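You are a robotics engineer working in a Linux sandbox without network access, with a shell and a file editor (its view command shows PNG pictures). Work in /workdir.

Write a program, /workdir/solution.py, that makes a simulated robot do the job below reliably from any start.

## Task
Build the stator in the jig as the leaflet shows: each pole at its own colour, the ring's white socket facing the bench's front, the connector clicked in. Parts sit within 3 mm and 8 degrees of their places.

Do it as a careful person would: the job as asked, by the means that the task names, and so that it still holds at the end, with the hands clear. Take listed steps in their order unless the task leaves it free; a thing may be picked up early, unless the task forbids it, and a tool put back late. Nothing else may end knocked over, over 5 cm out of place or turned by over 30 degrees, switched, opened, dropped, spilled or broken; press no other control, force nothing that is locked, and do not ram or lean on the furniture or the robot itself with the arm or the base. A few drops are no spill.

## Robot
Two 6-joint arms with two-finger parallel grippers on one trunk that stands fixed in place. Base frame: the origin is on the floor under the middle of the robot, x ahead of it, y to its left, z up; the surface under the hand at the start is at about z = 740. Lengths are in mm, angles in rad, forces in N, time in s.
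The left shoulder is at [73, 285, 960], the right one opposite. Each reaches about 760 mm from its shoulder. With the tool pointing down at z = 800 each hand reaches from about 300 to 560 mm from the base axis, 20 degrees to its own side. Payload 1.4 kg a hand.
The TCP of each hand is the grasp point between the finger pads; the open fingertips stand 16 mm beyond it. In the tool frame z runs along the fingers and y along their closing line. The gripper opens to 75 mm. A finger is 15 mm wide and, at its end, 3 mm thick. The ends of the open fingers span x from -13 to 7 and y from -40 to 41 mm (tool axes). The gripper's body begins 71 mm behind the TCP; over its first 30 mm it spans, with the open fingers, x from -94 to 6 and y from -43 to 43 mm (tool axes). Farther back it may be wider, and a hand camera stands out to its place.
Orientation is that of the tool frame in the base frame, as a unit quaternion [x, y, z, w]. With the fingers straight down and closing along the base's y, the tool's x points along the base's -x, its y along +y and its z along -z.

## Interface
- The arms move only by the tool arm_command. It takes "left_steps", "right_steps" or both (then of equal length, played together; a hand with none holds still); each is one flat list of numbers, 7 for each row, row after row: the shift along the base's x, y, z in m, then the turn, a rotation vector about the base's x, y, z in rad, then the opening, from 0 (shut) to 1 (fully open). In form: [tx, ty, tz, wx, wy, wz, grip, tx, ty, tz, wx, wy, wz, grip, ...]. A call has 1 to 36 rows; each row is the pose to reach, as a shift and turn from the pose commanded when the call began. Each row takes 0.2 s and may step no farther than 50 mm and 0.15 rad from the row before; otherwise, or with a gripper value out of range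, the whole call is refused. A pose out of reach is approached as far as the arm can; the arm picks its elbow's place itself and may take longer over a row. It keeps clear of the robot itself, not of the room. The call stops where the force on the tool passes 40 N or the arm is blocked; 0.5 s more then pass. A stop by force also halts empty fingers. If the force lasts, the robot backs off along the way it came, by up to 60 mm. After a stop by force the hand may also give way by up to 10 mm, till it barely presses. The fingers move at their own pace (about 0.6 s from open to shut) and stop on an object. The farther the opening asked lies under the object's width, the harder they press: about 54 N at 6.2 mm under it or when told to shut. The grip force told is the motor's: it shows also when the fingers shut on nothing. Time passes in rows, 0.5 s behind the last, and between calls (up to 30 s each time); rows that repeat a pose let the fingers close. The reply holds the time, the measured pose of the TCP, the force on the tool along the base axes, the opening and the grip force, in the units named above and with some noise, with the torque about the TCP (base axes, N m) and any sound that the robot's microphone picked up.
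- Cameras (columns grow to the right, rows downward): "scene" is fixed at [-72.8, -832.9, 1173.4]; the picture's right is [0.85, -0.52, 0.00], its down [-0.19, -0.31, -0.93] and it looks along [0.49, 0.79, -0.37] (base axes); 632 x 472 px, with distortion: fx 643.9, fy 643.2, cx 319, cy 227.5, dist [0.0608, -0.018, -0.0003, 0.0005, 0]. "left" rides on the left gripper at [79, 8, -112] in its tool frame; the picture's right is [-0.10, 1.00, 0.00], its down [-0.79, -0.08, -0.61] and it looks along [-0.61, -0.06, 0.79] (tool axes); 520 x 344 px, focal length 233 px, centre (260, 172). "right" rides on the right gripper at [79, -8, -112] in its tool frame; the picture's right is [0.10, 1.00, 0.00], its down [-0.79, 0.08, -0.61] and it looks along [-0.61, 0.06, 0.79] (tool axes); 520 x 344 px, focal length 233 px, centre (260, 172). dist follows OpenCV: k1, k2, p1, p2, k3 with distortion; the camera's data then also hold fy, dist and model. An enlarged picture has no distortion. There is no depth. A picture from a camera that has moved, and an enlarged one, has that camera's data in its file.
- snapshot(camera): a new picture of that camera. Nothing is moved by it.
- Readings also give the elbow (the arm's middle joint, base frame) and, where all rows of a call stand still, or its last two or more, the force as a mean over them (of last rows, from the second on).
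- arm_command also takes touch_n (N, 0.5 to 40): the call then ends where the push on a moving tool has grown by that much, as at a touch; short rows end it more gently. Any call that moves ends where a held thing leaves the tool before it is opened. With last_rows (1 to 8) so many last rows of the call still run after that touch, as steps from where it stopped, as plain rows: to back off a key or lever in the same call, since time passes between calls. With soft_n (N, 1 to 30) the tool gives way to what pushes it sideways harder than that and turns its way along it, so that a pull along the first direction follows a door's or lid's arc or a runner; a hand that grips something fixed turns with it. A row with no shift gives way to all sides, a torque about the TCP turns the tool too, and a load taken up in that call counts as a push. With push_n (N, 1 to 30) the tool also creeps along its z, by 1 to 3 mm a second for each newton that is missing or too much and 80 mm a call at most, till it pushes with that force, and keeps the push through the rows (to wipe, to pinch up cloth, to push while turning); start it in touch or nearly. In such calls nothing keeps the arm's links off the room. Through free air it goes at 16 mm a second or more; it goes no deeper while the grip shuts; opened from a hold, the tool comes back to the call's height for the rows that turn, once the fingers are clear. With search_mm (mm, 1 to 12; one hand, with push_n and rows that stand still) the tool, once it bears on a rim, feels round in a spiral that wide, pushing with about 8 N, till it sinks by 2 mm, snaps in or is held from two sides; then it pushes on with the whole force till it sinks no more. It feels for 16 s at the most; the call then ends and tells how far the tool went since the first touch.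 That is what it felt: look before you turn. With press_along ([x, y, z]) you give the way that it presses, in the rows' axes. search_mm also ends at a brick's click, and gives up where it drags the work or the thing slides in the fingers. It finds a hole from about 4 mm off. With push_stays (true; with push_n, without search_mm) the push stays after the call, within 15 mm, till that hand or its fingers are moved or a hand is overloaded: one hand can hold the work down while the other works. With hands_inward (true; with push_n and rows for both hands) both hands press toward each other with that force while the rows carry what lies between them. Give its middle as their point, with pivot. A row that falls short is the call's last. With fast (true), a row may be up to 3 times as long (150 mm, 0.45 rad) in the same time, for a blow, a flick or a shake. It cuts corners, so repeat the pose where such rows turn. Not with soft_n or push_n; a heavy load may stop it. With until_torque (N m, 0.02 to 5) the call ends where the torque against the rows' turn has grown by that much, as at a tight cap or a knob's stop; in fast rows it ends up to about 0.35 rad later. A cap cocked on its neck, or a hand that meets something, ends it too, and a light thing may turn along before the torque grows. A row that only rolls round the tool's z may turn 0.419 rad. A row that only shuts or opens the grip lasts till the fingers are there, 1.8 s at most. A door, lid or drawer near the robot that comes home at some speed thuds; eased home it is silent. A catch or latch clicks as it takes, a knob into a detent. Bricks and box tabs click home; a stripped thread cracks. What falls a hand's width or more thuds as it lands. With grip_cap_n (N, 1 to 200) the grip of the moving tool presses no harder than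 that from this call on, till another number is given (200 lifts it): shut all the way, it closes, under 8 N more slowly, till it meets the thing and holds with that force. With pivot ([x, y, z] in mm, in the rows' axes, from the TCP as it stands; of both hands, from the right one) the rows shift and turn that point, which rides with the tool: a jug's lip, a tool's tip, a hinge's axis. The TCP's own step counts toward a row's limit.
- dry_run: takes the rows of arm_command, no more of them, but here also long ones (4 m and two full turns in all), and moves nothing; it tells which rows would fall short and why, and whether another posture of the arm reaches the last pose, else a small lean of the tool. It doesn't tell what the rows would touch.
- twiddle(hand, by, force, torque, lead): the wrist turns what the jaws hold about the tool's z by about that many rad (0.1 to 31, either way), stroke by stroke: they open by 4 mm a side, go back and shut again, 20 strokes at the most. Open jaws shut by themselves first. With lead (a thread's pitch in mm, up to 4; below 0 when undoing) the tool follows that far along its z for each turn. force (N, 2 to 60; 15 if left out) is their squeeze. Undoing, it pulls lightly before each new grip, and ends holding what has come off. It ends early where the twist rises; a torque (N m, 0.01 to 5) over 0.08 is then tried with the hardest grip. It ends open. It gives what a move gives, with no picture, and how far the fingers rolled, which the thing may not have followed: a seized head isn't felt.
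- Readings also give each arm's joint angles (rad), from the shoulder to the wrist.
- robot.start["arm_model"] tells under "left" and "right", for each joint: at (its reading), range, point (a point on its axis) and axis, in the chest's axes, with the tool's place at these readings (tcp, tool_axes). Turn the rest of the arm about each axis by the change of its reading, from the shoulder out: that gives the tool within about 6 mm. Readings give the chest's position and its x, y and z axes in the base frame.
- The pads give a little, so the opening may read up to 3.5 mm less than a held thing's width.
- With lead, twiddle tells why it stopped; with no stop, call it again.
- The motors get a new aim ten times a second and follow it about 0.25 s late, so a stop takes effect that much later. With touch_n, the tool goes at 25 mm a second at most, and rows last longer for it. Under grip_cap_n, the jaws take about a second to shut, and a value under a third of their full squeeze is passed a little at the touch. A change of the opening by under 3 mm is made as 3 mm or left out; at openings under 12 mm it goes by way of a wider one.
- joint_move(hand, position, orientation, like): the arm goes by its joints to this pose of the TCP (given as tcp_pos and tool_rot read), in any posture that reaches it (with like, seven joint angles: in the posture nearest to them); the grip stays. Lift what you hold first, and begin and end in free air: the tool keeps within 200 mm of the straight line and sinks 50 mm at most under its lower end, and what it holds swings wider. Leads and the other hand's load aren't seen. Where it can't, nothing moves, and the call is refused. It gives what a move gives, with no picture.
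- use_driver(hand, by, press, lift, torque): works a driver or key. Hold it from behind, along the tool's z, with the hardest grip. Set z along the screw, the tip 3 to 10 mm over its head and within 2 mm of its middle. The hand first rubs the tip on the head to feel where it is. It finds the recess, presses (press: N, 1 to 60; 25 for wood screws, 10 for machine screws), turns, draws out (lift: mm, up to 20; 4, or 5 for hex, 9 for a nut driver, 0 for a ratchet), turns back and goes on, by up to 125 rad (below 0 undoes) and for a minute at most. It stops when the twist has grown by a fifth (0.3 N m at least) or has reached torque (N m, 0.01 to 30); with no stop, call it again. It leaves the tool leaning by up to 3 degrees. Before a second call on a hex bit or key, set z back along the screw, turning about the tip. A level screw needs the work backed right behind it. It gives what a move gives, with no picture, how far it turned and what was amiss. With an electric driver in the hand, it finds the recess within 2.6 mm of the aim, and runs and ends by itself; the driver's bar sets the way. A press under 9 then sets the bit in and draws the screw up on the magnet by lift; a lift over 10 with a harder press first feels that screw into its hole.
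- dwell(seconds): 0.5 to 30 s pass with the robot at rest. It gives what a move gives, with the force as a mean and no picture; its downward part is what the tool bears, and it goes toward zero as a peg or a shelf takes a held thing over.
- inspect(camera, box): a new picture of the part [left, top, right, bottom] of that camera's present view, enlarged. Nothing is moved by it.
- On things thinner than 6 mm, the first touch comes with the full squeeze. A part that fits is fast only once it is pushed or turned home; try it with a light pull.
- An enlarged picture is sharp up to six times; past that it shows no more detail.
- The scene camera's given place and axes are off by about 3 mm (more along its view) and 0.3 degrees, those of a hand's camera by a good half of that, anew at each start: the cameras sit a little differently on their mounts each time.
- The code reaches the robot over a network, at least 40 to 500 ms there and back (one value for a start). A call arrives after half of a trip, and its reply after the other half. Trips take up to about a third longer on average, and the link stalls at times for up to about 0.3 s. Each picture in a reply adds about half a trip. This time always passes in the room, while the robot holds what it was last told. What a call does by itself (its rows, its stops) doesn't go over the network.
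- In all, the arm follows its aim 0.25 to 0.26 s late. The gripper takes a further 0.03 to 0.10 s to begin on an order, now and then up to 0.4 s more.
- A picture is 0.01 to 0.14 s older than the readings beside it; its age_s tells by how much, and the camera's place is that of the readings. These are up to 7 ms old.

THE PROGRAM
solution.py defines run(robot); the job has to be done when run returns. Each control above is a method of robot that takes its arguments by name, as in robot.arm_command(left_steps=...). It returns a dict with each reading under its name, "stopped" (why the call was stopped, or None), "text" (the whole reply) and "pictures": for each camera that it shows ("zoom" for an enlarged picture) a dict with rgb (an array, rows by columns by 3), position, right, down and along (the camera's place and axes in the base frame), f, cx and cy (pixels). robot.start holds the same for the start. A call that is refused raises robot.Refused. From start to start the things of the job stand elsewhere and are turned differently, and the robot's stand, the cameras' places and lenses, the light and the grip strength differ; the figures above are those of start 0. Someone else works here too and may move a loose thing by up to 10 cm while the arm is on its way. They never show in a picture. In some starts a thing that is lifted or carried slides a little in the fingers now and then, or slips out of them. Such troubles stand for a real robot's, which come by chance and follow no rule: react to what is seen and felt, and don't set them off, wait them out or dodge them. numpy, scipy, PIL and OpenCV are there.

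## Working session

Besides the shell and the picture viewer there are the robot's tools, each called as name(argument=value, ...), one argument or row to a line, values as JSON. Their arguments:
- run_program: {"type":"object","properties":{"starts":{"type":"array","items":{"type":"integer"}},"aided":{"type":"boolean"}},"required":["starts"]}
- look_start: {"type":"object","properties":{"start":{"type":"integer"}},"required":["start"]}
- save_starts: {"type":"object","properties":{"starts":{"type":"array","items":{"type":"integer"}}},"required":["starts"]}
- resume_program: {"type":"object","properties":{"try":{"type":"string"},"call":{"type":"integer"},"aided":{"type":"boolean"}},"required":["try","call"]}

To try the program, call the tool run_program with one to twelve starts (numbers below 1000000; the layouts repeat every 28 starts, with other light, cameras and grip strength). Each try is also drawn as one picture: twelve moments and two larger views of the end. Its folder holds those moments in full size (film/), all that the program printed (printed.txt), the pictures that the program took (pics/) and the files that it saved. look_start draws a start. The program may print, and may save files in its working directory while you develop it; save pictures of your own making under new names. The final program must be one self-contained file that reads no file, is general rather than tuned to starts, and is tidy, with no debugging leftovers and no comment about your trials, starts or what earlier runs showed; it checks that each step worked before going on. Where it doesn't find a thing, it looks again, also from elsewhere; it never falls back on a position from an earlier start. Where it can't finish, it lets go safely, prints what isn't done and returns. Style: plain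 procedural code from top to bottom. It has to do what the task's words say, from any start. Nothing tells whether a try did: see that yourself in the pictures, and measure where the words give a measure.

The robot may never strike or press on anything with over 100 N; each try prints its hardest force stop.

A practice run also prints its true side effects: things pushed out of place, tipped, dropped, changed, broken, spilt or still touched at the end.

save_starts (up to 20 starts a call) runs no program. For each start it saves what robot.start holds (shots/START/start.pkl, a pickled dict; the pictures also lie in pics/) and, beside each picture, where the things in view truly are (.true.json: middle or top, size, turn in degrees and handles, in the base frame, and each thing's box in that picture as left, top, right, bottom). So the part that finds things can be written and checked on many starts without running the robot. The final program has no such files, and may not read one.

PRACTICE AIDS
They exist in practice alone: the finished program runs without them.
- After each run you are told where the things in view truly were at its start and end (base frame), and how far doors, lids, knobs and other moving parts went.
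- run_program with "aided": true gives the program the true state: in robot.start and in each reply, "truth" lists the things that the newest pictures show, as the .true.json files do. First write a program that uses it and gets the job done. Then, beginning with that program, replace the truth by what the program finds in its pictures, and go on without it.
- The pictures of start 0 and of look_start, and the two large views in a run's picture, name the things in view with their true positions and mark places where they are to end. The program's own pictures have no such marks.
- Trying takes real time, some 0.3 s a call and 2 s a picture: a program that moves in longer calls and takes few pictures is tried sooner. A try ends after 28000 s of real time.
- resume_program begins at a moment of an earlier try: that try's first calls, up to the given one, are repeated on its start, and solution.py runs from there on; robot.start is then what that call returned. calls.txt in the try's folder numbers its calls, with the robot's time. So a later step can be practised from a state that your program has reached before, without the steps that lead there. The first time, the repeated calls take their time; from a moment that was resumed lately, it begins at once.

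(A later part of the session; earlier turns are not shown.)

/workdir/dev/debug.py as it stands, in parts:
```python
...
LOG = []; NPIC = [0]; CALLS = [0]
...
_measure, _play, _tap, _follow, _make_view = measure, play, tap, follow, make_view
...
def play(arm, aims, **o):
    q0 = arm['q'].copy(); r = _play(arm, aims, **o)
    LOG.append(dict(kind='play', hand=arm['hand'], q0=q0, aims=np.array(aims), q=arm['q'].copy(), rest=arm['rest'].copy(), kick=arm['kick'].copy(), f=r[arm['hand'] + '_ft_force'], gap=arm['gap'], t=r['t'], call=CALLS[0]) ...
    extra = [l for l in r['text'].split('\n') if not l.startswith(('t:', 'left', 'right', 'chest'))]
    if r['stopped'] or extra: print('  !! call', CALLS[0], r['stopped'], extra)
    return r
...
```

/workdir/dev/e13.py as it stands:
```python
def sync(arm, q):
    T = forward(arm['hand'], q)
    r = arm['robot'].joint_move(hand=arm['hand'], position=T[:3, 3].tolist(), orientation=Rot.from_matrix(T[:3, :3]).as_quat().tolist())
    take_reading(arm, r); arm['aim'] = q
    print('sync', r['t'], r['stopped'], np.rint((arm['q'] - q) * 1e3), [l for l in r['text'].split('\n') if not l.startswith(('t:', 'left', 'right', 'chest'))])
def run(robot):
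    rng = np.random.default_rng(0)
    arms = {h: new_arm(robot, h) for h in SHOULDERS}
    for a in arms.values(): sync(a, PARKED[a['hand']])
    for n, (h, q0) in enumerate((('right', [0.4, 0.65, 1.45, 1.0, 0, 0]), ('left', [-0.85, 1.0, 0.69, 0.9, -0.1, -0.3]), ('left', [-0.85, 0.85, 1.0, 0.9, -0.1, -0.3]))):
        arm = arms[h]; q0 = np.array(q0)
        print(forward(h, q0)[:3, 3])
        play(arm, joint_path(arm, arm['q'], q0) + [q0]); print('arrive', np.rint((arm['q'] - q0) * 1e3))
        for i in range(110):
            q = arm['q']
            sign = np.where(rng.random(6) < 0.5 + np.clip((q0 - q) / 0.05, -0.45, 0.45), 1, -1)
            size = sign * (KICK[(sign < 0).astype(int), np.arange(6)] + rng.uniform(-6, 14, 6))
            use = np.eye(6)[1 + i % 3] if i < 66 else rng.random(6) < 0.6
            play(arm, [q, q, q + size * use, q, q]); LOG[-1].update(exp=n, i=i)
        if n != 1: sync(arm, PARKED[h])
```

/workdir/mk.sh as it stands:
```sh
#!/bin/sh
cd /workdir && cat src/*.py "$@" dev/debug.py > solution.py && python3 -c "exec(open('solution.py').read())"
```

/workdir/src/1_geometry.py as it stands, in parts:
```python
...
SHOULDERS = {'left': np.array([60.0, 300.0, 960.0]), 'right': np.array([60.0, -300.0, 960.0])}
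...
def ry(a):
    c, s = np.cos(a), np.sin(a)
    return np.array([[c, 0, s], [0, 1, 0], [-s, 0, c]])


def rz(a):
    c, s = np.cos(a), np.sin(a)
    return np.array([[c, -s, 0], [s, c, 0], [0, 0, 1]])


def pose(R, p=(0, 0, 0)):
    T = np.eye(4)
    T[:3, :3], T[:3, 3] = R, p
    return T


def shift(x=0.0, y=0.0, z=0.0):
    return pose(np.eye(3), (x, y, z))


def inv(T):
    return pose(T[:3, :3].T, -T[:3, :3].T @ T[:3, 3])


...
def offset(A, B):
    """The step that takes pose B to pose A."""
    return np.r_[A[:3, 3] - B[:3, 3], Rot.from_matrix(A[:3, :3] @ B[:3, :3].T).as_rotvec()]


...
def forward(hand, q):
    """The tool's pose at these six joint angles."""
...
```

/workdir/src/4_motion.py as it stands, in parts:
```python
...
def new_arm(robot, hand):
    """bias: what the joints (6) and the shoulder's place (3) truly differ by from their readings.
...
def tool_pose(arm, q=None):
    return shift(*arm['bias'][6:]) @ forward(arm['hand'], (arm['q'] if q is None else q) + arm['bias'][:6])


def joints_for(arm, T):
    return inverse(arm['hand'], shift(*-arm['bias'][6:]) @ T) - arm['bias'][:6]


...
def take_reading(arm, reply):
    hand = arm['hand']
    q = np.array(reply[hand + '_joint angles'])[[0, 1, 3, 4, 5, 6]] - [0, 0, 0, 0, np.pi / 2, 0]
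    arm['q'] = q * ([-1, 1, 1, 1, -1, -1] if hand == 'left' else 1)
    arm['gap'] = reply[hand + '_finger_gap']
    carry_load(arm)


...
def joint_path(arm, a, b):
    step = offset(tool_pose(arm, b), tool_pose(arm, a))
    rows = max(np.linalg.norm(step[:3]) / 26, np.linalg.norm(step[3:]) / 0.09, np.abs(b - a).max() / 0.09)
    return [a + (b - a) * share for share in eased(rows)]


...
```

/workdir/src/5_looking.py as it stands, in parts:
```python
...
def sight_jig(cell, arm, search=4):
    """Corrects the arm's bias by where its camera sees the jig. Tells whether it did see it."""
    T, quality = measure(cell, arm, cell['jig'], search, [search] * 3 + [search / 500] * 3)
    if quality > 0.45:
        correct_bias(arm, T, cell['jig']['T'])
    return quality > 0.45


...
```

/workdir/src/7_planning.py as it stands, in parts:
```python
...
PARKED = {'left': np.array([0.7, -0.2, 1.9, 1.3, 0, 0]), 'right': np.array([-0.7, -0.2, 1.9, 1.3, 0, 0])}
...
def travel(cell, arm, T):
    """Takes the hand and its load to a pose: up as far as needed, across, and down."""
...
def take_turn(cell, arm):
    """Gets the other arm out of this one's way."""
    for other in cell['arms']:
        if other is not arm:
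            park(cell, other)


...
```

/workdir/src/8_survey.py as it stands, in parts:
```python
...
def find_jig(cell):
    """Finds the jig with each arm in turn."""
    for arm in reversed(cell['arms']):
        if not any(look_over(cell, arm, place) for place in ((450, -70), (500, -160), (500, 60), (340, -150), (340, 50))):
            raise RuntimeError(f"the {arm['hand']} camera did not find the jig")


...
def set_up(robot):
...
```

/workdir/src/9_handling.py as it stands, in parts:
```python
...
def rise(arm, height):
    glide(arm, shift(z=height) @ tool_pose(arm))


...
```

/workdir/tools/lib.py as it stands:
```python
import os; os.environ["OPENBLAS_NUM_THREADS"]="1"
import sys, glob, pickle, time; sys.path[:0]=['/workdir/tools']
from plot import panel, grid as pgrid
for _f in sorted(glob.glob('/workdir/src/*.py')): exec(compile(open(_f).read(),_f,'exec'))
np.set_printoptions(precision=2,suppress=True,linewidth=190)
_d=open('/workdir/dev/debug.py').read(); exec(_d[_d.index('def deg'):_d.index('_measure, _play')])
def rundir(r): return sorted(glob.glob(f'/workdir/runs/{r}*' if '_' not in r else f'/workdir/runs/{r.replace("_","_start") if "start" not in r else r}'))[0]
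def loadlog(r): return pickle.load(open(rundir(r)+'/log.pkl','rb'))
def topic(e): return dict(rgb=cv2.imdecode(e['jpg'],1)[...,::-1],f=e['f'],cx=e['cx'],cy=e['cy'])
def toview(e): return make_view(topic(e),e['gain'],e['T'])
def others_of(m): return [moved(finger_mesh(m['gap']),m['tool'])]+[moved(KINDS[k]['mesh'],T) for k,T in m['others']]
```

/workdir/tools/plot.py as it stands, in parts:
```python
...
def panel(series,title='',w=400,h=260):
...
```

run_program(
  starts=[0],
)

```text
start 0: the program ran to its end; ended at 7 s after 6 calls; force stops 0; side effects: none; picture: runs/013_start0/film.png
truly, at the start (base frame, mm): red wound pole middle [336.0, -44.0, 753.0], turned -153.0 degrees; yellow wound pole middle [537.0, -32.0, 753.0], turned -158.0 degrees; blue wound pole middle [392.0, -54.0, 753.0], turned 45.0 degrees; red wound pole middle [424.0, -6.0, 753.0], turned -121.0 degrees; yellow wound pole middle [495.0, -32.0, 753.0], turned -24.0 degrees; blue wound pole middle [267.0, -2.0, 753.0], turned -157.0 degrees; red wound pole middle [511.0, 107.0, 753.0], turned 165.0 degrees; yellow wound pole middle [307.0, 7.0, 753.0], turned 156.0 degrees; blue wound pole middle [355.0, 59.0, 753.0], turned -150.0 degrees; stator shell middle [268.0, -348.0, 751.0], turned 92.0 degrees; bus ring middle [422.0, -430.0, 749.0], turned -69.0 degrees; rotor can middle [525.0, -169.0, 759.0], turned 154.0 degrees; phase connector middle [439.0, -352.0, 744.0], turned -173.0 degrees
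truly, at the end (base frame, mm): red wound pole middle [336.0, -44.0, 753.0], turned -153.0 degrees; yellow wound pole middle [537.0, -32.0, 753.0], turned -158.0 degrees; blue wound pole middle [392.0, -54.0, 753.0], turned 45.0 degrees; red wound pole middle [424.0, -6.0, 753.0], turned -121.0 degrees; yellow wound pole middle [495.0, -32.0, 753.0], turned -24.0 degrees; blue wound pole middle [267.0, -2.0, 753.0], turned -157.0 degrees; red wound pole middle [511.0, 107.0, 753.0], turned 165.0 degrees; yellow wound pole middle [307.0, 7.0, 753.0], turned 156.0 degrees; blue wound pole middle [355.0, 59.0, 753.0], turned -150.0 degrees; stator shell middle [268.0, -348.0, 751.0], turned 92.0 degrees; bus ring middle [422.0, -430.0, 749.0], turned -69.0 degrees; rotor can middle [525.0, -169.0, 759.0], turned 154.0 degrees; phase connector middle [439.0, -352.0, 744.0], turned -173.0 degrees; nine-pole stator leaflet middle [726.0, -166.0, 873.0], turned -100.0 degrees
sync 1.9 None [  0.  12. -12.  -1. -14. -23.] []
sync 3.2 None [  4.  12. -15.   2.   2.  14.] []
[ 416.98 -149.07  856.35]
arrive [-11. -22.  23.   4.  -7.   2.]
[-1].update(exp=n, i=i)
    ~~~~^^^^^^^^^^^^^^^^^^^^^^^^^^^^^^^^^^^
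  File "solution.py", line 1300, in play
    q0 = arm['q'].copy(); r = _play(arm, aims, **o)
                              ~~~~~^^^^^^^^^^^^^^^^
  File "solution.py", line 502, in play
    reply = arm['robot'].arm_command(**{hand + '_steps': np.ravel(steps).tolist()}, **options)
           ~~~~~~~~~~~~^^
Refused: row 3 steps farther than a row can; nothing moved

wall 5 cpu 0 calls 6
```

```bash
cd /workdir && sed -i 's|rng.uniform(-6, 14, 6))|rng.uniform(-6, 14, 6) / 1000)|' dev/e13.py && ./mk.sh dev/e13.py
```

```text
(no output)
```

run_program(
  starts=[0],
)

```text
start 0: the program ran to its end; ended at 533 s after 339 calls; force stops 0; side effects: none; picture: runs/014_start0/film.png
truly, at the start (base frame, mm): red wound pole middle [336.0, -44.0, 753.0], turned -153.0 degrees; yellow wound pole middle [537.0, -32.0, 753.0], turned -158.0 degrees; blue wound pole middle [392.0, -54.0, 753.0], turned 45.0 degrees; red wound pole middle [424.0, -6.0, 753.0], turned -121.0 degrees; yellow wound pole middle [495.0, -32.0, 753.0], turned -24.0 degrees; blue wound pole middle [267.0, -2.0, 753.0], turned -157.0 degrees; red wound pole middle [511.0, 107.0, 753.0], turned 165.0 degrees; yellow wound pole middle [307.0, 7.0, 753.0], turned 156.0 degrees; blue wound pole middle [355.0, 59.0, 753.0], turned -150.0 degrees; stator shell middle [268.0, -348.0, 751.0], turned 92.0 degrees; bus ring middle [422.0, -430.0, 749.0], turned -69.0 degrees; rotor can middle [525.0, -169.0, 759.0], turned 154.0 degrees; phase connector middle [439.0, -352.0, 744.0], turned -173.0 degrees
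truly, at the end (base frame, mm): red wound pole middle [336.0, -44.0, 753.0], turned -153.0 degrees; yellow wound pole middle [537.0, -32.0, 753.0], turned -158.0 degrees; blue wound pole middle [392.0, -54.0, 753.0], turned 45.0 degrees; red wound pole middle [424.0, -6.0, 753.0], turned -121.0 degrees; yellow wound pole middle [495.0, -32.0, 753.0], turned -24.0 degrees; blue wound pole middle [267.0, -2.0, 753.0], turned -157.0 degrees; red wound pole middle [511.0, 107.0, 753.0], turned 165.0 degrees; yellow wound pole middle [307.0, 7.0, 753.0], turned 156.0 degrees; blue wound pole middle [355.0, 59.0, 753.0], turned -150.0 degrees; stator shell middle [268.0, -348.0, 751.0], turned 92.0 degrees; bus ring middle [422.0, -430.0, 749.0], turned -69.0 degrees; rotor can middle [525.0, -169.0, 759.0], turned 154.0 degrees; phase connector middle [439.0, -352.0, 744.0], turned -173.0 degrees
sync 1.9 None [  0.  12. -12.  -1. -14. -23.] []
sync 3.2 None [  5.   8. -12.   2.   2.  17.] []
[ 416.98 -149.07  856.35]
arrive [ -9. -20.  18.   9.  -5.   5.]
sync 180.5 None [  7.   6. -13. -14.   7.  -9.] []
[ 447.47 -135.52  905.99]
arrive [  4. -12. -11.  34.   8.   5.]
[408.2  -90.82 885.81]
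arrive [ -2.  38. -35.   8.  -5.  -7.]
sync 533.3 None [ -4.  10. -13.  -8. -16. -12.] []
wall 292 cpu 1 calls 339
```

```bash
cd /workdir && cat > tmp/t.py <<'E'
exec(open('tools/lib.py').read())
L=loadlog('014'); ims=[]
for n in range(3):
    T=[e for e in L if e.get('exp')==n]
    S=np.array([e['aims'][2]-e['q0'] for e in T])*1e3; G=np.array([e['q']-e['q0'] for e in T])*1e3
    print(n,'drift',(T[-1]['q']-T[0]['q0'])*1e3)
    for j in range(6): ims.append(panel([(S[:66,j],G[:66,j],'.'),(S[66:,j],G[66:,j],'.')],f'{n} j{j+1}',w=300,h=260))
    if n==1:
        for s,g in zip(S[:24],G[:24]): print(s.round(),g.round())
pgrid(ims,6,'tmp/a.png')
E
python3 tmp/t.py
```

```text
0 drift [  7.  40.   0. -33.   1. -14.]
1 drift [ -6.  24. 237. -37. -11. -12.]
[ 0. 45.  0.  0.  0.  0.] [ 0.  5. 37. -7.  0.  0.]
[  0.   0. -34.   0.   0.   0.] [ 0.  0.  1. -4.  1.  0.]
[  0.   0.   0. -18.   0.   0.] [  1.   0.  14. -10.   0.   0.]
[ 0. 33.  0.  0.  0.  0.] [  2.   5. -19.   5.   0.   0.]
[  0.   0. -32.   0.   0.   0.] [ 2. -3.  2. -3.  0.  2.]
[  0.   0.   0. -20.   0.   0.] [ 0.  0. -9.  0.  0. -2.]
[  0. -56.   0.   0.   0.   0.] [ -2.   0. -10.   5.   0.   0.]
[  0.   0. -19.   0.   0.   0.] [0. 0. 7. 2. 0. 0.]
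[ 0.  0.  0. 17.  0.  0.] [ 0.  0.  3. -2.  0.  0.]
[  0. -42.   0.   0.   0.   0.] [ 2.  0. -3.  2.  0.  0.]
[ 0.  0. 33.  0.  0.  0.] [ 0. -4. -9.  0.  0.  0.]
[  0.   0.   0. -29.   0.   0.] [ 0.  4. -4.  5.  0.  0.]
[ 0. 47.  0.  0.  0.  0.] [-2.  7.  4. -2.  0.  0.]
[ 0.  0. 24.  0.  0.  0.] [-2.  2.  5.  0.  0.  0.]
[  0.   0.   0. -18.   0.   0.] [-1.  3.  4.  2.  0.  0.]
[  0. -48.   0.   0.   0.   0.] [ 1. -9. 17. -2.  0.  0.]
[  0.   0. -27.   0.   0.   0.] [ 0.  0.  0. -2.  0.  0.]
[  0.   0.   0. -16.   0.   0.] [ 0.  0.  9. -3.  0.  0.]
[  0. -50.   0.   0.   0.   0.] [ 0.  2. 14. -2.  0.  0.]
[  0.   0. -30.   0.   0.   0.] [  0.   2.  24. -10.   0.   0.]
[  0.   0.   0. -18.   0.   0.] [ 0.  0. 18. -4.  0.  0.]
[ 0. 44.  0.  0.  0.  0.] [ 0.  3. 26. -2.  0.  0.]
[  0.   0. -38.   0.   0.   0.] [ 0.  0.  3. -3.  2.  0.]
[ 0.  0.  0. 28.  0.  0.] [ 0.  0. 16.  2.  0.  0.]
2 drift [-10. -17.   4.  41.  13.  17.]
```

View /workdir/tmp/a.png

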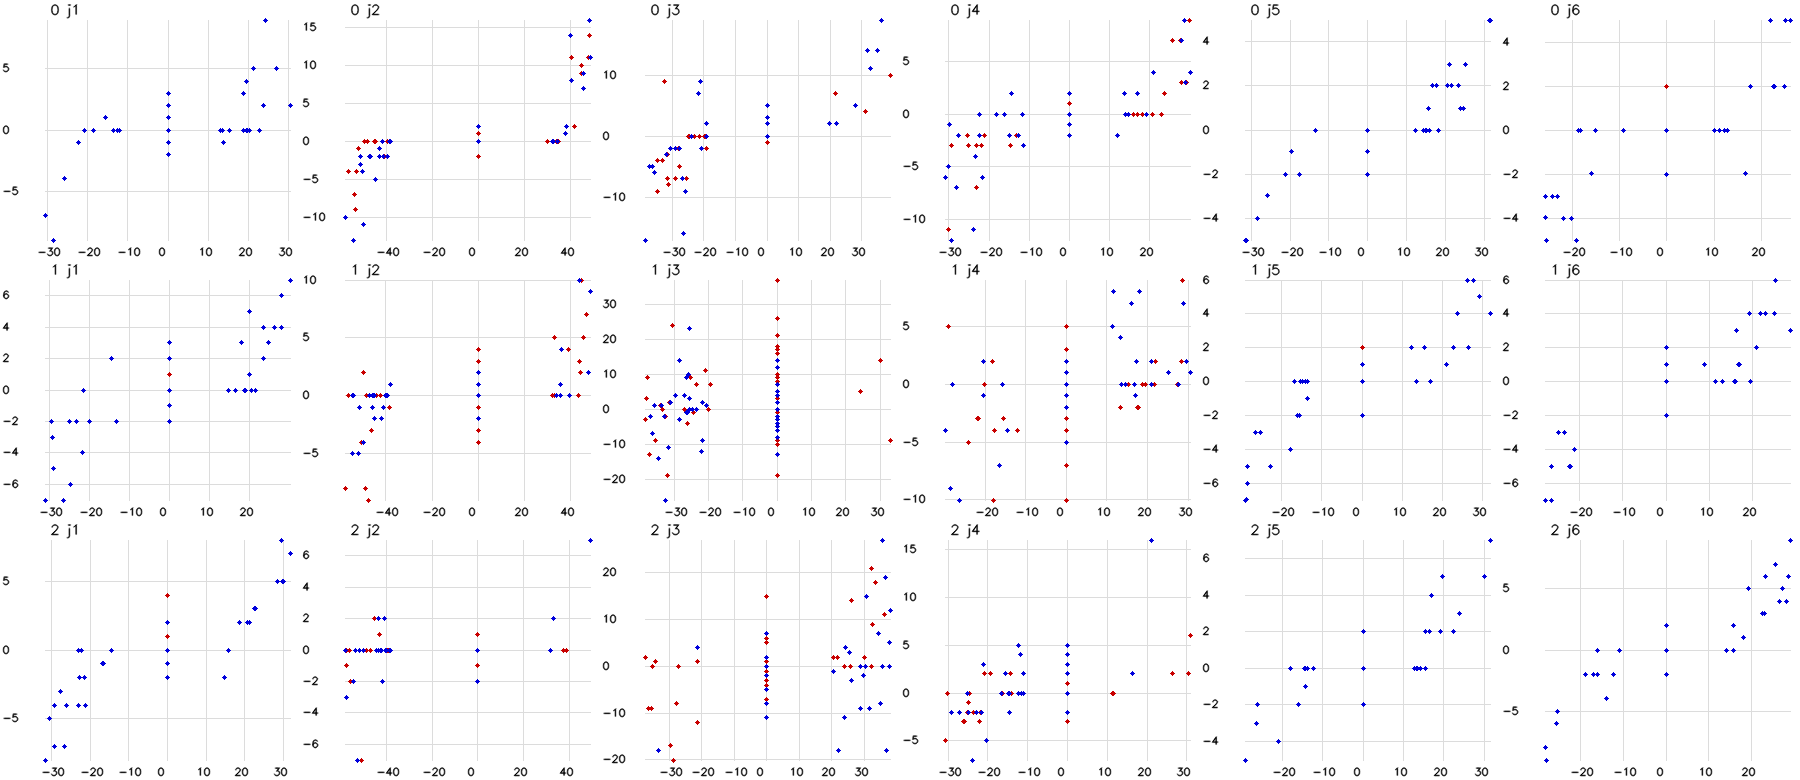

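```bash
cd /workdir && head -5 dev/e13.py > dev/e14.py && cat >> dev/e14.py <<'E'
def run(robot):
    arms = {h: new_arm(robot, h) for h in SHOULDERS}
    for a in arms.values(): sync(a, PARKED[a['hand']])
    arm = arms['left']; q0 = np.array([-0.85, 1.0, 0.62, 0.9, -0.1, -0.3])
    play(arm, joint_path(arm, arm['q'], q0) + [q0])
    def show(tag, f, n):
        out = []
        for i in range(n): f(i); out.append(np.rint((arm['q'] - q0) * 1e3)[1:4].astype(int))
        print(tag); print(np.array(out).T)
    show('zero1', lambda i: play(arm, [q0]), 20)
    show('zero5', lambda i: play(arm, [q0] * 5), 20)
    show('dwell', lambda i: take_reading(arm, robot.dwell(seconds=1.5)), 15)
    show('j6', lambda i: play(arm, [q0, q0 + np.eye(6)[5] * 0.02 * (-1) ** i, q0, q0]), 20)
    show('j2', lambda i: play(arm, [q0, q0 + np.eye(6)[1] * 0.03 * (-1) ** i, q0, q0]), 20)
    show('jm', lambda i: sync(arm, q0), 5)
E
./mk.sh dev/e14.py
```

```text
(no output)
```

run_program(
  starts=[0],
)

```text
start 0: the program ran to its end; ended at 145 s after 105 calls; force stops 0; side effects: none; picture: runs/015_start0/film.png
truly, at the start (base frame, mm): red wound pole middle [336.0, -44.0, 753.0], turned -153.0 degrees; yellow wound pole middle [537.0, -32.0, 753.0], turned -158.0 degrees; blue wound pole middle [392.0, -54.0, 753.0], turned 45.0 degrees; red wound pole middle [424.0, -6.0, 753.0], turned -121.0 degrees; yellow wound pole middle [495.0, -32.0, 753.0], turned -24.0 degrees; blue wound pole middle [267.0, -2.0, 753.0], turned -157.0 degrees; red wound pole middle [511.0, 107.0, 753.0], turned 165.0 degrees; yellow wound pole middle [307.0, 7.0, 753.0], turned 156.0 degrees; blue wound pole middle [355.0, 59.0, 753.0], turned -150.0 degrees; stator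 shell middle [268.0, -348.0, 751.0], turned 92.0 degrees; bus ring middle [422.0, -430.0, 749.0], turned -69.0 degrees; rotor can middle [525.0, -169.0, 759.0], turned 154.0 degrees; phase connector middle [439.0, -352.0, 744.0], turned -173.0 degrees
truly, at the end (base frame, mm): red wound pole middle [336.0, -44.0, 753.0], turned -153.0 degrees; yellow wound pole middle [537.0, -32.0, 753.0], turned -158.0 degrees; blue wound pole middle [392.0, -54.0, 753.0], turned 45.0 degrees; red wound pole middle [424.0, -6.0, 753.0], turned -121.0 degrees; yellow wound pole middle [495.0, -32.0, 753.0], turned -24.0 degrees; blue wound pole middle [267.0, -2.0, 753.0], turned -157.0 degrees; red wound pole middle [511.0, 107.0, 753.0], turned 165.0 degrees; yellow wound pole middle [307.0, 7.0, 753.0], turned 156.0 degrees; blue wound pole middle [355.0, 59.0, 753.0], turned -150.0 degrees; stator shell middle [268.0, -348.0, 751.0], turned 92.0 degrees; bus ring middle [422.0, -430.0, 749.0], turned -69.0 degrees; rotor can middle [525.0, -169.0, 759.0], turned 154.0 degrees; phase connector middle [439.0, -352.0, 744.0], turned -173.0 degrees; nine-pole stator leaflet middle [726.0, -166.0, 873.0], turned -100.0 degrees
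sync 1.9 None [  0.  12. -12.  -1. -14. -23.] []
sync 3.2 None [  4.  12. -15.   2.   2.  14.] []
zero1
[[-42 -42 -42 -42 -42 -42 -42 -42 -42 -42 -42 -42 -42 -42 -42 -42 -42 -42 -42 -42]
 [ 48  48  48  48  48  48  48  48  48  48  48  48  48  48  48  48  48  48  48  48]
 [ -6  -6  -6  -6  -6  -6  -6  -6  -6  -6  -6  -6  -6  -6  -6  -6  -6  -6  -6  -6]]
zero5
[[-42 -42 -42 -42 -42 -42 -42 -42 -42 -42 -42 -42 -42 -42 -42 -42 -42 -42 -42 -42]
 [ 48  48  48  48  48  48  48  48  48  48  48  48  48  48  48  48  48  48  48  48]
 [ -6  -6  -6  -6  -6  -6  -6  -6  -6  -6  -6  -6  -6  -6  -6  -6  -6  -6  -6  -6]]
dwell
[[-42 -42 -42 -42 -42 -42 -42 -42 -42 -42 -42 -42 -42 -42 -42]
 [ 48  48  48  48  48  48  48  48  48  48  48  48  48  48  48]
 [ -6  -6  -6  -6  -6  -6  -6  -6  -6  -6  -6  -6  -6  -6  -6]]
j6
[[-21 -19 -19 -19 -17 -17 -14 -14 -14 -14 -14 -14 -14 -14 -14 -14 -14 -14 -14 -14]
 [ 10   1   1   1   1   1  -9   3   1  10  14  14   1  10   3   3   5   3   5   5]
 [ -6  -5  -5  -5  -5  -3   1  -1  -1  -1  -1  -1  -3  -1  -1  -1  -1  -1  -1  -1]]
j2
[[ -7  -7  -7  -7  12   9   9   9   9   9   9   2   4  28  37  37  37  23  25  25]
 [  3   7  14  14 -49 -13  -6   7  14  14  14  26 -30 -96 -72 -49 -42 -14 -13 -34]
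 [ -1   4  -3  -3  20  15   9   6   1   1   1  -6   8  42  44  30  27  13   9  13]]
sync 141.7 None [  4.  23. -11.  13.   6.   0.] []
sync 142.5 None [ 4. 23. -6. 11.  6.  0.] []
sync 143.2 None [ 4. 23. -6. 11.  6.  0.] []
sync 144.0 None [ 4. 23. -6. 11.  6.  0.] []
sync 144.8 None [ 4. 23. -6. 11.  6.  0.] []
jm
[[ 23  23  23  23  23]
 [-11  -6  -6  -6  -6]
 [ 13  11  11  11  11]]
wall 72 cpu 0 calls 105
```

```bash
cd /workdir && head -4 dev/e13.py > dev/e14.py && cat >> dev/e14.py <<'E'
def run(robot):
    arms = {h: new_arm(robot, h) for h in SHOULDERS}
    for a in arms.values(): sync(a, PARKED[a['hand']])
    arm = arms['left']; q0 = np.array([-0.85, 1.0, 0.56, 0.95, 0, 0])
    play(arm, joint_path(arm, arm['q'], q0) + [q0])
    def show(tag, f, n=30):
        out = []
        for i in range(n): f(i); out.append(np.rint((arm['q'] - q0) * 1e3)[2].astype(int))
        print(tag, ' '.join(map(str, out)))
    def rows(rs, **o): take_reading(arm, robot.arm_command(left_steps=[float(x) for r in rs for x in (*r, 1)], **o))
    Z = np.zeros(6); z = np.eye(6)[2] / 1000
    tang = np.r_[-np.sin(q0[0]), np.cos(q0[0]), 0, 0, 0, 0] / 1000
    show('tiny', lambda i: rows([0.02 * z, Z, Z]))
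    show('t1', lambda i: rows([1 * tang, Z, Z]))
    show('t5', lambda i: rows([5 * tang * (-1) ** i, Z, Z]))
    show('t15', lambda i: rows([15 * tang * (-1) ** i, Z, Z]))
    show('t15 hold', lambda i: rows([15 * tang * (-1) ** i] + [Z] * 8), 20)
    show('ramp15', lambda i: rows([k * tang * (-1) ** i for k in (3, 6, 9, 12, 15, 12, 9, 6, 3, 0, 0)]), 20)
    show('rot', lambda i: rows([np.r_[0, 0, 0, tool_pose(arm, q0)[:3, 2] * 0.02 * (-1) ** i], Z, Z]))
    show('jm', lambda i: sync(arm, q0 + np.eye(6)[0] * 0.015 * (-1) ** i))
E
./mk.sh dev/e14.py
```

```text
(no output)
```

run_program(
  starts=[0],
)

```text
start 0: the program ran to its end; ended at 310 s after 225 calls; force stops 0; side effects: none; picture: runs/016_start0/film.png
truly, at the start (base frame, mm): red wound pole middle [336.0, -44.0, 753.0], turned -153.0 degrees; yellow wound pole middle [537.0, -32.0, 753.0], turned -158.0 degrees; blue wound pole middle [392.0, -54.0, 753.0], turned 45.0 degrees; red wound pole middle [424.0, -6.0, 753.0], turned -121.0 degrees; yellow wound pole middle [495.0, -32.0, 753.0], turned -24.0 degrees; blue wound pole middle [267.0, -2.0, 753.0], turned -157.0 degrees; red wound pole middle [511.0, 107.0, 753.0], turned 165.0 degrees; yellow wound pole middle [307.0, 7.0, 753.0], turned 156.0 degrees; blue wound pole middle [355.0, 59.0, 753.0], turned -150.0 degrees; stator shell middle [268.0, -348.0, 751.0], turned 92.0 degrees; bus ring middle [422.0, -430.0, 749.0], turned -69.0 degrees; rotor can middle [525.0, -169.0, 759.0], turned 154.0 degrees; phase connector middle [439.0, -352.0, 744.0], turned -173.0 degrees
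truly, at the end (base frame, mm): red wound pole middle [336.0, -44.0, 753.0], turned -153.0 degrees; yellow wound pole middle [537.0, -32.0, 753.0], turned -158.0 degrees; blue wound pole middle [392.0, -54.0, 753.0], turned 45.0 degrees; red wound pole middle [424.0, -6.0, 753.0], turned -121.0 degrees; yellow wound pole middle [495.0, -32.0, 753.0], turned -24.0 degrees; blue wound pole middle [267.0, -2.0, 753.0], turned -157.0 degrees; red wound pole middle [511.0, 107.0, 753.0], turned 165.0 degrees; yellow wound pole middle [307.0, 7.0, 753.0], turned 156.0 degrees; blue wound pole middle [355.0, 59.0, 753.0], turned -150.0 degrees; stator shell middle [268.0, -348.0, 751.0], turned 92.0 degrees; bus ring middle [422.0, -430.0, 749.0], turned -69.0 degrees; rotor can middle [525.0, -169.0, 759.0], turned 154.0 degrees; phase connector middle [439.0, -352.0, 744.0], turned -173.0 degrees; nine-pole stator leaflet middle [726.0, -166.0, 873.0], turned -100.0 degrees
tiny 30 30 30 30 30 30 30 30 30 30 30 30 30 30 30 30 30 30 30 30 30 30 30 30 30 30 30 30 30 30
t1 23 18 18 18 18 18 18 14 14 14 2 2 2 2 4 2 2 5 5 5 5 5 -3 -3 11 11 11 11 11 11
t5 9 11 11 14 14 12 11 11 11 0 0 12 11 11 -36 -31 -31 -17 -10 -10 -10 -10 -7 12 12 11 7 14 14 7
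t15 21 21 21 -5 5 5 5 -7 -10 -1 21 32 32 32 11 11 9 5 -3 4 9 9 9 9 7 7 -10 -8 11 14
t15 hold 5 5 5 -17 -17 -17 -17 -5 -5 -8 0 -14 -28 -28 -7 23 -12 -19 -19 -40
ramp15 -17 -17 -3 -3 -3 5 5 9 5 5 5 7 7 -12 -1 -1 -5 -1 -3 -5
rot 4 2 2 -1 12 11 11 -12 14 -1 -7 2 14 32 30 25 25 12 23 9 9 9 -5 16 16 -24 -14 0 0 0
jm 5 4 -8 -8 -7 -7 -7 -7 -7 -7 -7 -7 -7 -7 -7 -7 -7 -7 -7 -7 -7 -7 -7 -7 -7 -7 -7 -7 -7 -7
wall 158 cpu 0 calls 225
```

```bash
cd /workdir && head -4 dev/e13.py > dev/e14.py && cat >> dev/e14.py <<'E'
def run(robot):
    arms = {h: new_arm(robot, h) for h in SHOULDERS}
    for a in arms.values(): sync(a, PARKED[a['hand']])
    arm = arms['right']; q0 = np.array([0.4, 0.65, 1.45, 1.0, 0, 0])
    sync(arm, q0)
    scale = np.array([1, 1.6, 1.2, 1.2, 1, 1]) / 1000
    ks = [*range(0, 36), *range(36, 20, -4), *range(20, -20, -1), *range(-20, -4, 4), *range(-4, 30)]
    for k in ks:
        sync(arm, q0 + k * scale); LOG.append(dict(exp=0, aim=k * scale, q=arm['q'] - q0))
    for k in ks:
        play(arm, [q0 + k * scale]); LOG.append(dict(exp=1, aim=k * scale, q=arm['q'] - q0))
E
./mk.sh dev/e14.py; cat > tmp/t.py <<'E'
exec(open('tools/lib.py').read())
L=loadlog('017'); ims=[]
for n in range(2):
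    T=[e for e in L if e.get('exp')==n]
    S=np.array([e['aim'] for e in T])*1e3; G=np.array([e['q'] for e in T])*1e3
    for j in range(6): ims.append(panel([(S[:,j],G[:,j],'-'),(S[:,j],G[:,j],'.')],f'{n} j{j+1}',w=500,h=300))
pgrid(ims,3,'tmp/a.png')
E
```

```text
(no output)
```

run_program(
  starts=[0],
)

```text
start 0: the program ran to its end; ended at 185 s after 241 calls; force stops 0; side effects: none; picture: runs/017_start0/film.png
truly, at the start (base frame, mm): red wound pole middle [336.0, -44.0, 753.0], turned -153.0 degrees; yellow wound pole middle [537.0, -32.0, 753.0], turned -158.0 degrees; blue wound pole middle [392.0, -54.0, 753.0], turned 45.0 degrees; red wound pole middle [424.0, -6.0, 753.0], turned -121.0 degrees; yellow wound pole middle [495.0, -32.0, 753.0], turned -24.0 degrees; blue wound pole middle [267.0, -2.0, 753.0], turned -157.0 degrees; red wound pole middle [511.0, 107.0, 753.0], turned 165.0 degrees; yellow wound pole middle [307.0, 7.0, 753.0], turned 156.0 degrees; blue wound pole middle [355.0, 59.0, 753.0], turned -150.0 degrees; stator shell middle [268.0, -348.0, 751.0], turned 92.0 degrees; bus ring middle [422.0, -430.0, 749.0], turned -69.0 degrees; rotor can middle [525.0, -169.0, 759.0], turned 154.0 degrees; phase connector middle [439.0, -352.0, 744.0], turned -173.0 degrees
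truly, at the end (base frame, mm): red wound pole middle [336.0, -44.0, 753.0], turned -153.0 degrees; yellow wound pole middle [537.0, -32.0, 753.0], turned -158.0 degrees; blue wound pole middle [392.0, -54.0, 753.0], turned 45.0 degrees; red wound pole middle [424.0, -6.0, 753.0], turned -121.0 degrees; yellow wound pole middle [495.0, -32.0, 753.0], turned -24.0 degrees; blue wound pole middle [267.0, -2.0, 753.0], turned -157.0 degrees; red wound pole middle [511.0, 107.0, 753.0], turned 165.0 degrees; yellow wound pole middle [307.0, 7.0, 753.0], turned 156.0 degrees; blue wound pole middle [355.0, 59.0, 753.0], turned -150.0 degrees; stator shell middle [268.0, -348.0, 751.0], turned 92.0 degrees; bus ring middle [422.0, -430.0, 749.0], turned -69.0 degrees; rotor can middle [525.0, -169.0, 759.0], turned 154.0 degrees; phase connector middle [439.0, -352.0, 744.0], turned -173.0 degrees; nine-pole stator leaflet middle [726.0, -166.0, 873.0], turned -100.0 degrees
wall 99 cpu 0 calls 241
```

```bash
cd /workdir && python3 tmp/t.py
```

```text
(no output)
```

View /workdir/tmp/a.png

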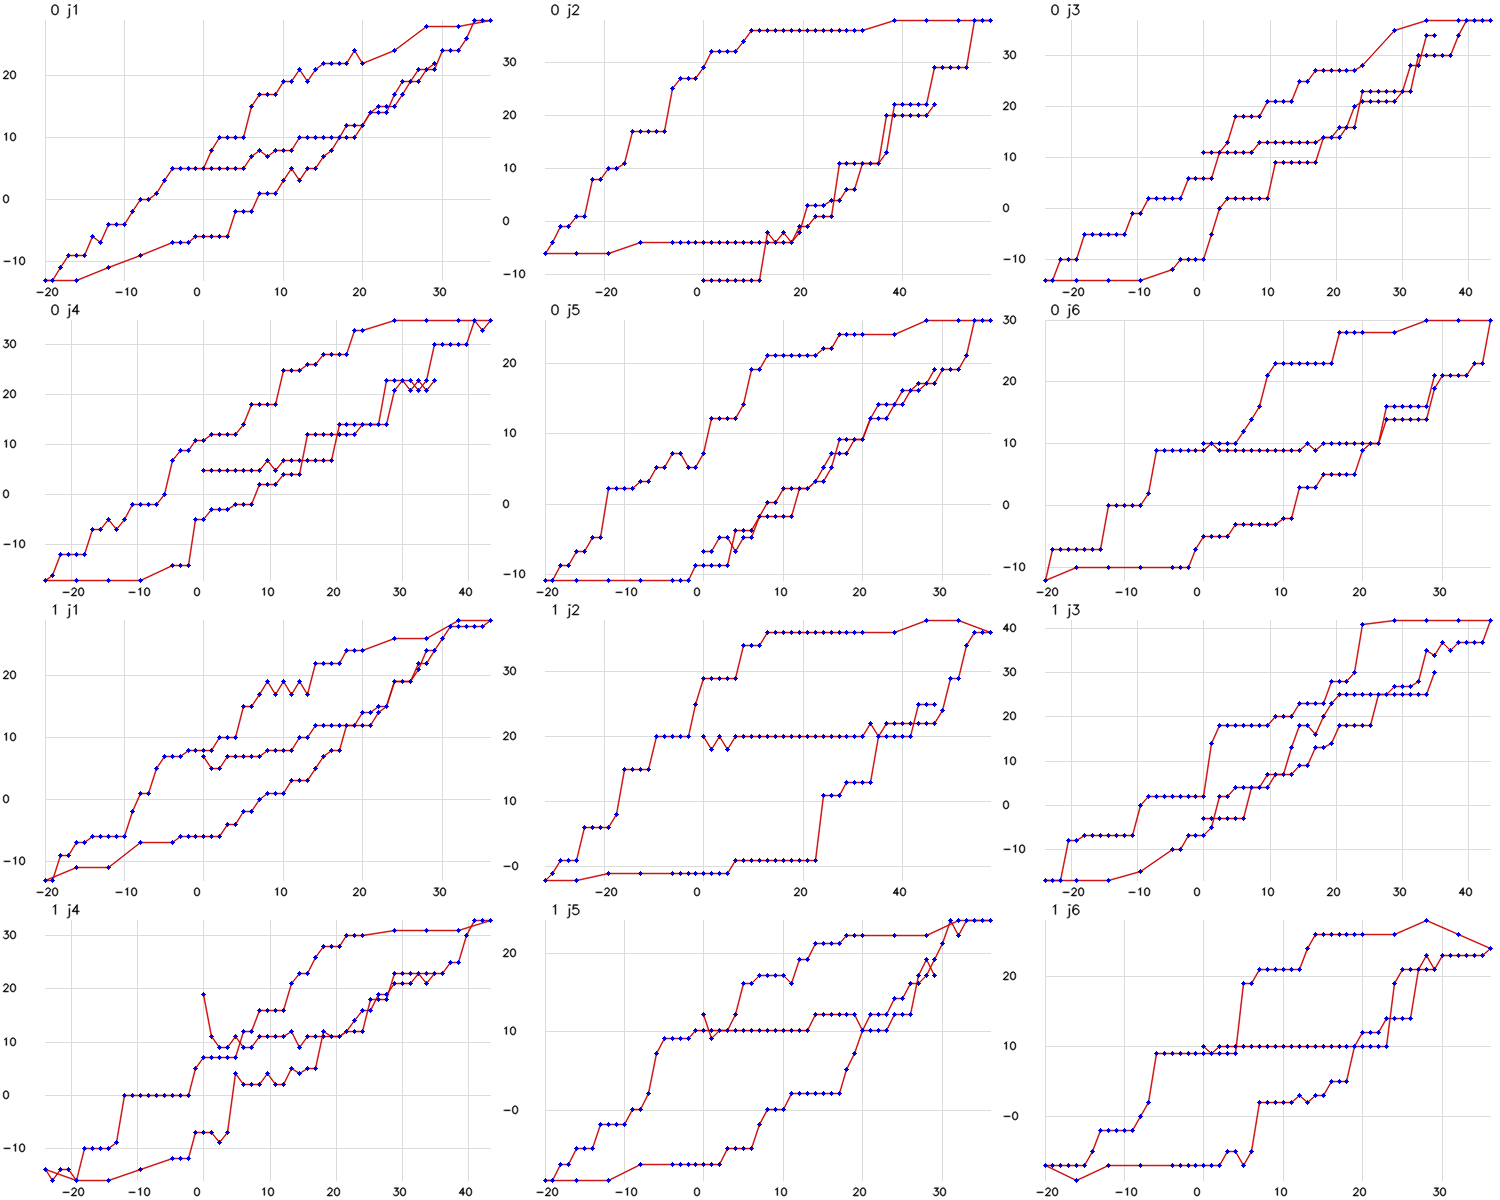

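```bash
cd /workdir && cat > dev/e15.py <<'E'
def sync(arm, q):
    T = forward(arm['hand'], q)
    r = arm['robot'].joint_move(hand=arm['hand'], position=T[:3, 3].tolist(), orientation=Rot.from_matrix(T[:3, :3]).as_quat().tolist())
    take_reading(arm, r); arm['aim'] = q
    return r
BAND = np.array([8, 22, 8, 10, 10, 10]) / 1000
def run(robot):
    rng = np.random.default_rng(0)
    cell = set_up(robot); find_jig(cell); J = cell['jig']['T']
    for arm in cell['arms']:
        take_turn(cell, arm)
        way = J[:2, 3] - SHOULDERS[arm['hand']][:2]
        T = pose(rz(np.arctan2(way[1], way[0])) @ ry(np.pi - (0.35 if arm['hand'] == 'left' else 0)), J[:3, 3] + [0, 0, 34])
        travel(cell, arm, shift(z=25) @ T); sight_jig(cell, arm, 14); sight_jig(cell, arm, 4)
        q0 = joints_for(arm, T); print(arm['hand'], q0)
        sync(arm, joints_for(arm, shift(z=15) @ T) * [1, 1, 0, 1, 1, 1] + q0 * [0, 0, 1, 0, 0, 0])
        for n, s in enumerate(([1, 1, 0, -1, 1, 1], [0, 1, 0, -1, 1, 1], [0, 1, 0, -1, 1, 1])):
            s = np.array(s); back = np.array([12, 25, 0, 20, 15, 15]) / 1000
            for i in range(14):
                d = rng.normal(0, 0.003, 6) * abs(s)
                try:
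                    sync(arm, q0 + d - s * (back + BAND))
                    if n == 2: sync(arm, q0 + d + s * BAND - s * (back + 0.4 * BAND) * [0, 1, 0, 1, 0, 0])
                    r = sync(arm, q0 + d + s * BAND)
                except robot.Refused as e:
                    print('refused', e); break
                Tj, qual = _measure(cell, arm, cell['jig'], 4, [4] * 3 + [0.008] * 3)
                LOG.append(dict(exp=(arm['hand'], n), d=d, q0=q0, q=arm['q'], rel=J @ inv(Tj) @ tool_pose(arm), want=tool_pose(arm, q0 + d), read=tool_pose(arm), t=r['t'], qual=qual))
        rise(arm, 40)
E
./mk.sh dev/e15.py; cat > tmp/t.py <<'E'
exec(open('tools/lib.py').read())
L=loadlog(sys.argv[1])
for key in dict.fromkeys(e['exp'] for e in L if 'exp' in e):
    T=[e for e in L if e.get('exp')==key]
    R=np.kron(np.eye(2),rz(-T[0]['q0'][0]))
    E=np.array([R@offset(e['rel'],e['want']) for e in T])*[1,1,1,1e3,1e3,1e3]; Q=np.array([e['q']-e['q0']-e['d'] for e in T])*1e3
    print(key,len(T),'dt',round((T[-1]['t']-T[0]['t'])/(len(T)-1),1),'qual',min(e['qual'] for e in T),'\n mean',E.mean(0),'sd',E.std(0),'\n q mean',Q.mean(0),'sd',Q.std(0)); print(E[:,:3].T)
E
```

```text
(no output)
```

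run_program(
  starts=[0],
)

```text
start 0: the program ran to its end; ended at 39 s after 36 calls; force stops 0; side effects: none; picture: runs/018_start0/film.png
truly, at the start (base frame, mm): red wound pole middle [336.0, -44.0, 753.0], turned -153.0 degrees; yellow wound pole middle [537.0, -32.0, 753.0], turned -158.0 degrees; blue wound pole middle [392.0, -54.0, 753.0], turned 45.0 degrees; red wound pole middle [424.0, -6.0, 753.0], turned -121.0 degrees; yellow wound pole middle [495.0, -32.0, 753.0], turned -24.0 degrees; blue wound pole middle [267.0, -2.0, 753.0], turned -157.0 degrees; red wound pole middle [511.0, 107.0, 753.0], turned 165.0 degrees; yellow wound pole middle [307.0, 7.0, 753.0], turned 156.0 degrees; blue wound pole middle [355.0, 59.0, 753.0], turned -150.0 degrees; stator shell middle [268.0, -348.0, 751.0], turned 92.0 degrees; bus ring middle [422.0, -430.0, 749.0], turned -69.0 degrees; rotor can middle [525.0, -169.0, 759.0], turned 154.0 degrees; phase connector middle [439.0, -352.0, 744.0], turned -173.0 degrees
truly, at the end (base frame, mm): red wound pole middle [336.0, -44.0, 753.0], turned -153.0 degrees; yellow wound pole middle [537.0, -32.0, 753.0], turned -158.0 degrees; blue wound pole middle [392.0, -54.0, 753.0], turned 45.0 degrees; red wound pole middle [424.0, -6.0, 753.0], turned -121.0 degrees; yellow wound pole middle [495.0, -32.0, 753.0], turned -24.0 degrees; blue wound pole middle [267.0, -2.0, 753.0], turned -157.0 degrees; red wound pole middle [511.0, 107.0, 753.0], turned 165.0 degrees; yellow wound pole middle [307.0, 7.0, 753.0], turned 156.0 degrees; blue wound pole middle [355.0, 59.0, 753.0], turned -150.0 degrees; stator shell middle [268.0, -348.0, 751.0], turned 92.0 degrees; bus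 ring middle [422.0, -430.0, 749.0], turned -69.0 degrees; rotor can middle [525.0, -169.0, 759.0], turned 154.0 degrees; phase connector middle [439.0, -352.0, 744.0], turned -173.0 degrees
   move c3 t=5.1 left rows 20 to [ 219.34  433.86 1002.64] err [ -5. -11.   8.  -7.  -5.  -2.] [-0.2  -0.51  0.08] gap 75.0
   move c7 t=8.6 right rows 11 to [ 219.3  -435.43 1004.99] err [-0. -9. -3. -1.  5. -2.] [-0.24 -1.05  2.42] gap 75.0
   move c11 t=13.6 right rows 19 to [431.55 -77.54 936.03] err [-1.  9. -9. 10.  1.  5.] [-0.41 -0.76 -1.59] gap 75.0
    #9 identify jig [ 446. -132.  760.] True [0.86 0.69 0.69]
    #10 identify red pole [516. 112. 764.] True [0.89 0.51 0.48]
    #11 identify red pole [426.  -2. 764.] True [1.   0.41 0.44]
    #12 identify yellow pole [540. -28. 764.] True [1.   0.48 0.34]
    #13 identify yellow pole [500. -28. 764.] True [0.94 0.49 0.52]
    #14 identify blue pole [396. -46. 764.] True [0.86 0.26 0.87]
    #15 identify blue pole [362.  66. 764.] True [0.95 0.33 0.35]
    #16 identify can [ 522. -162.  773.] True [0.87]
   move c22 t=20.9 right rows 18 to [ 227.05 -424.76 1002.64] err [ 4. -4.  4. -7. -2.  3.] [ 1.31  0.53 -0.32] gap 75.0
   move c23 t=26.4 left rows 23 to [404.21 -52.13 932.02] err [ -0.   5. -11.  -2.  -3.  -2.] [ 1.97 -1.54  0.47] gap 75.0
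    #18 identify jig [ 456. -172.  760.] False [0.23]
   move c26 t=28.8 left rows 5 to [ 415.48 -122.54  912.7 ] err [  0. -16.  45. -21.   3.  -0.] [-1.66  1.69 -3.94] gap 75.0
    #20 identify jig [ 456. -168.  760.] False [0.18]
   move c29 t=32.2 left rows 10 to [456.43  72.54 929.  ] err [-1.  3. 14.  3. -2.  1.] [-3.48  1.98 -4.99] gap 75.0
    #22 identify jig [ 456. -168.  760.] False [0.24]
   move c32 t=36.0 left rows 12 to [ 295.3  -123.84  929.62] err [  1.  18. -25.  21.  -2.  -2.] [ 0.21  0.83 -1.93] gap 75.0
    #24 identify jig [ 454. -176.  760.] False [0.27]
   move c35 t=39.2 left rows 9 to [339.38  52.96 937.99] err [ 3.  1.  1.  7. -3.  3.] [-0.53  2.57 -0.37] gap 75.0
Traceback (most recent call last):
  File "solution.py", line 1356, in run
    try: _run(Counter(robot))
         ~~~~^^^^^^^^^^^^^^^^
  File "solution.py", line 1256, in run
    cell = set_up(robot); find_jig(cell); J = cell['jig']['T']
                          ~~~~~~~~^^^^^^
  File "solution.py", line 1026, in find_jig
    raise RuntimeError(f"the {arm['hand']} camera did not find the jig")
RuntimeError: the left camera did not find the jig

wall 35 cpu 4 calls 36
```

```bash
cd /workdir && python3 tmp/t.py 018
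```

```text
(no output)
```

```bash
cd /workdir && cat tools/see.py; python3 tools/see.py 018 3 1 9 17 18 20 22 24; head -30 runs/012*/printed.txt | cut -c1-120 | grep jig
```

```text
exec(open('/workdir/tools/lib.py').read())
L=loadlog(sys.argv[1]); cols=int(sys.argv[2]); s=float(sys.argv[3])
P={e['n']:e for e in L if e['kind']=='pic'}; M={e['n']:e for e in L if e['kind']=='measure'}
ns=[]
for a in sys.argv[4:]:
    if a=='whole': ns+=[n for n in P if P[n]['f']<240]
    elif '-' in a: x,y=map(int,a.split('-')); ns+=range(x,y+1)
    else: ns.append(a)
ims=[]
for n in ns:
    raw=str(n).endswith('r'); n=int(str(n).rstrip('r'))
    v=toview(P[n])
    if n in M and not raw: m=M[n]; ims.append(draw(v,KINDS[m['what']]['mesh'],m['T'],others_of(m),s,f"{n} {m['what']} {m['q']:.2f}"))
    else:
        im=cv2.resize(np.clip(topic(P[n])['rgb']*P[n]['gain'],0,255).astype(np.uint8),None,fx=s,fy=s,interpolation=cv2.INTER_CUBIC); cv2.putText(im,str(n),(4,14),0,0.5,(255,255,0),1,16); ims.append(im)
pgrid(ims,cols,'/workdir/tmp/a.png')
    #9 identify jig [ 446. -130.  760.] True [0.87 0.68 0.64]
    #18 identify jig [ 454. -172.  760.] True [0.88]
    #27 identify jig [ 438. -134.  760.] True [0.87]
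    #29 identify jig [ 450. -128.  760.] True [0.84]
```

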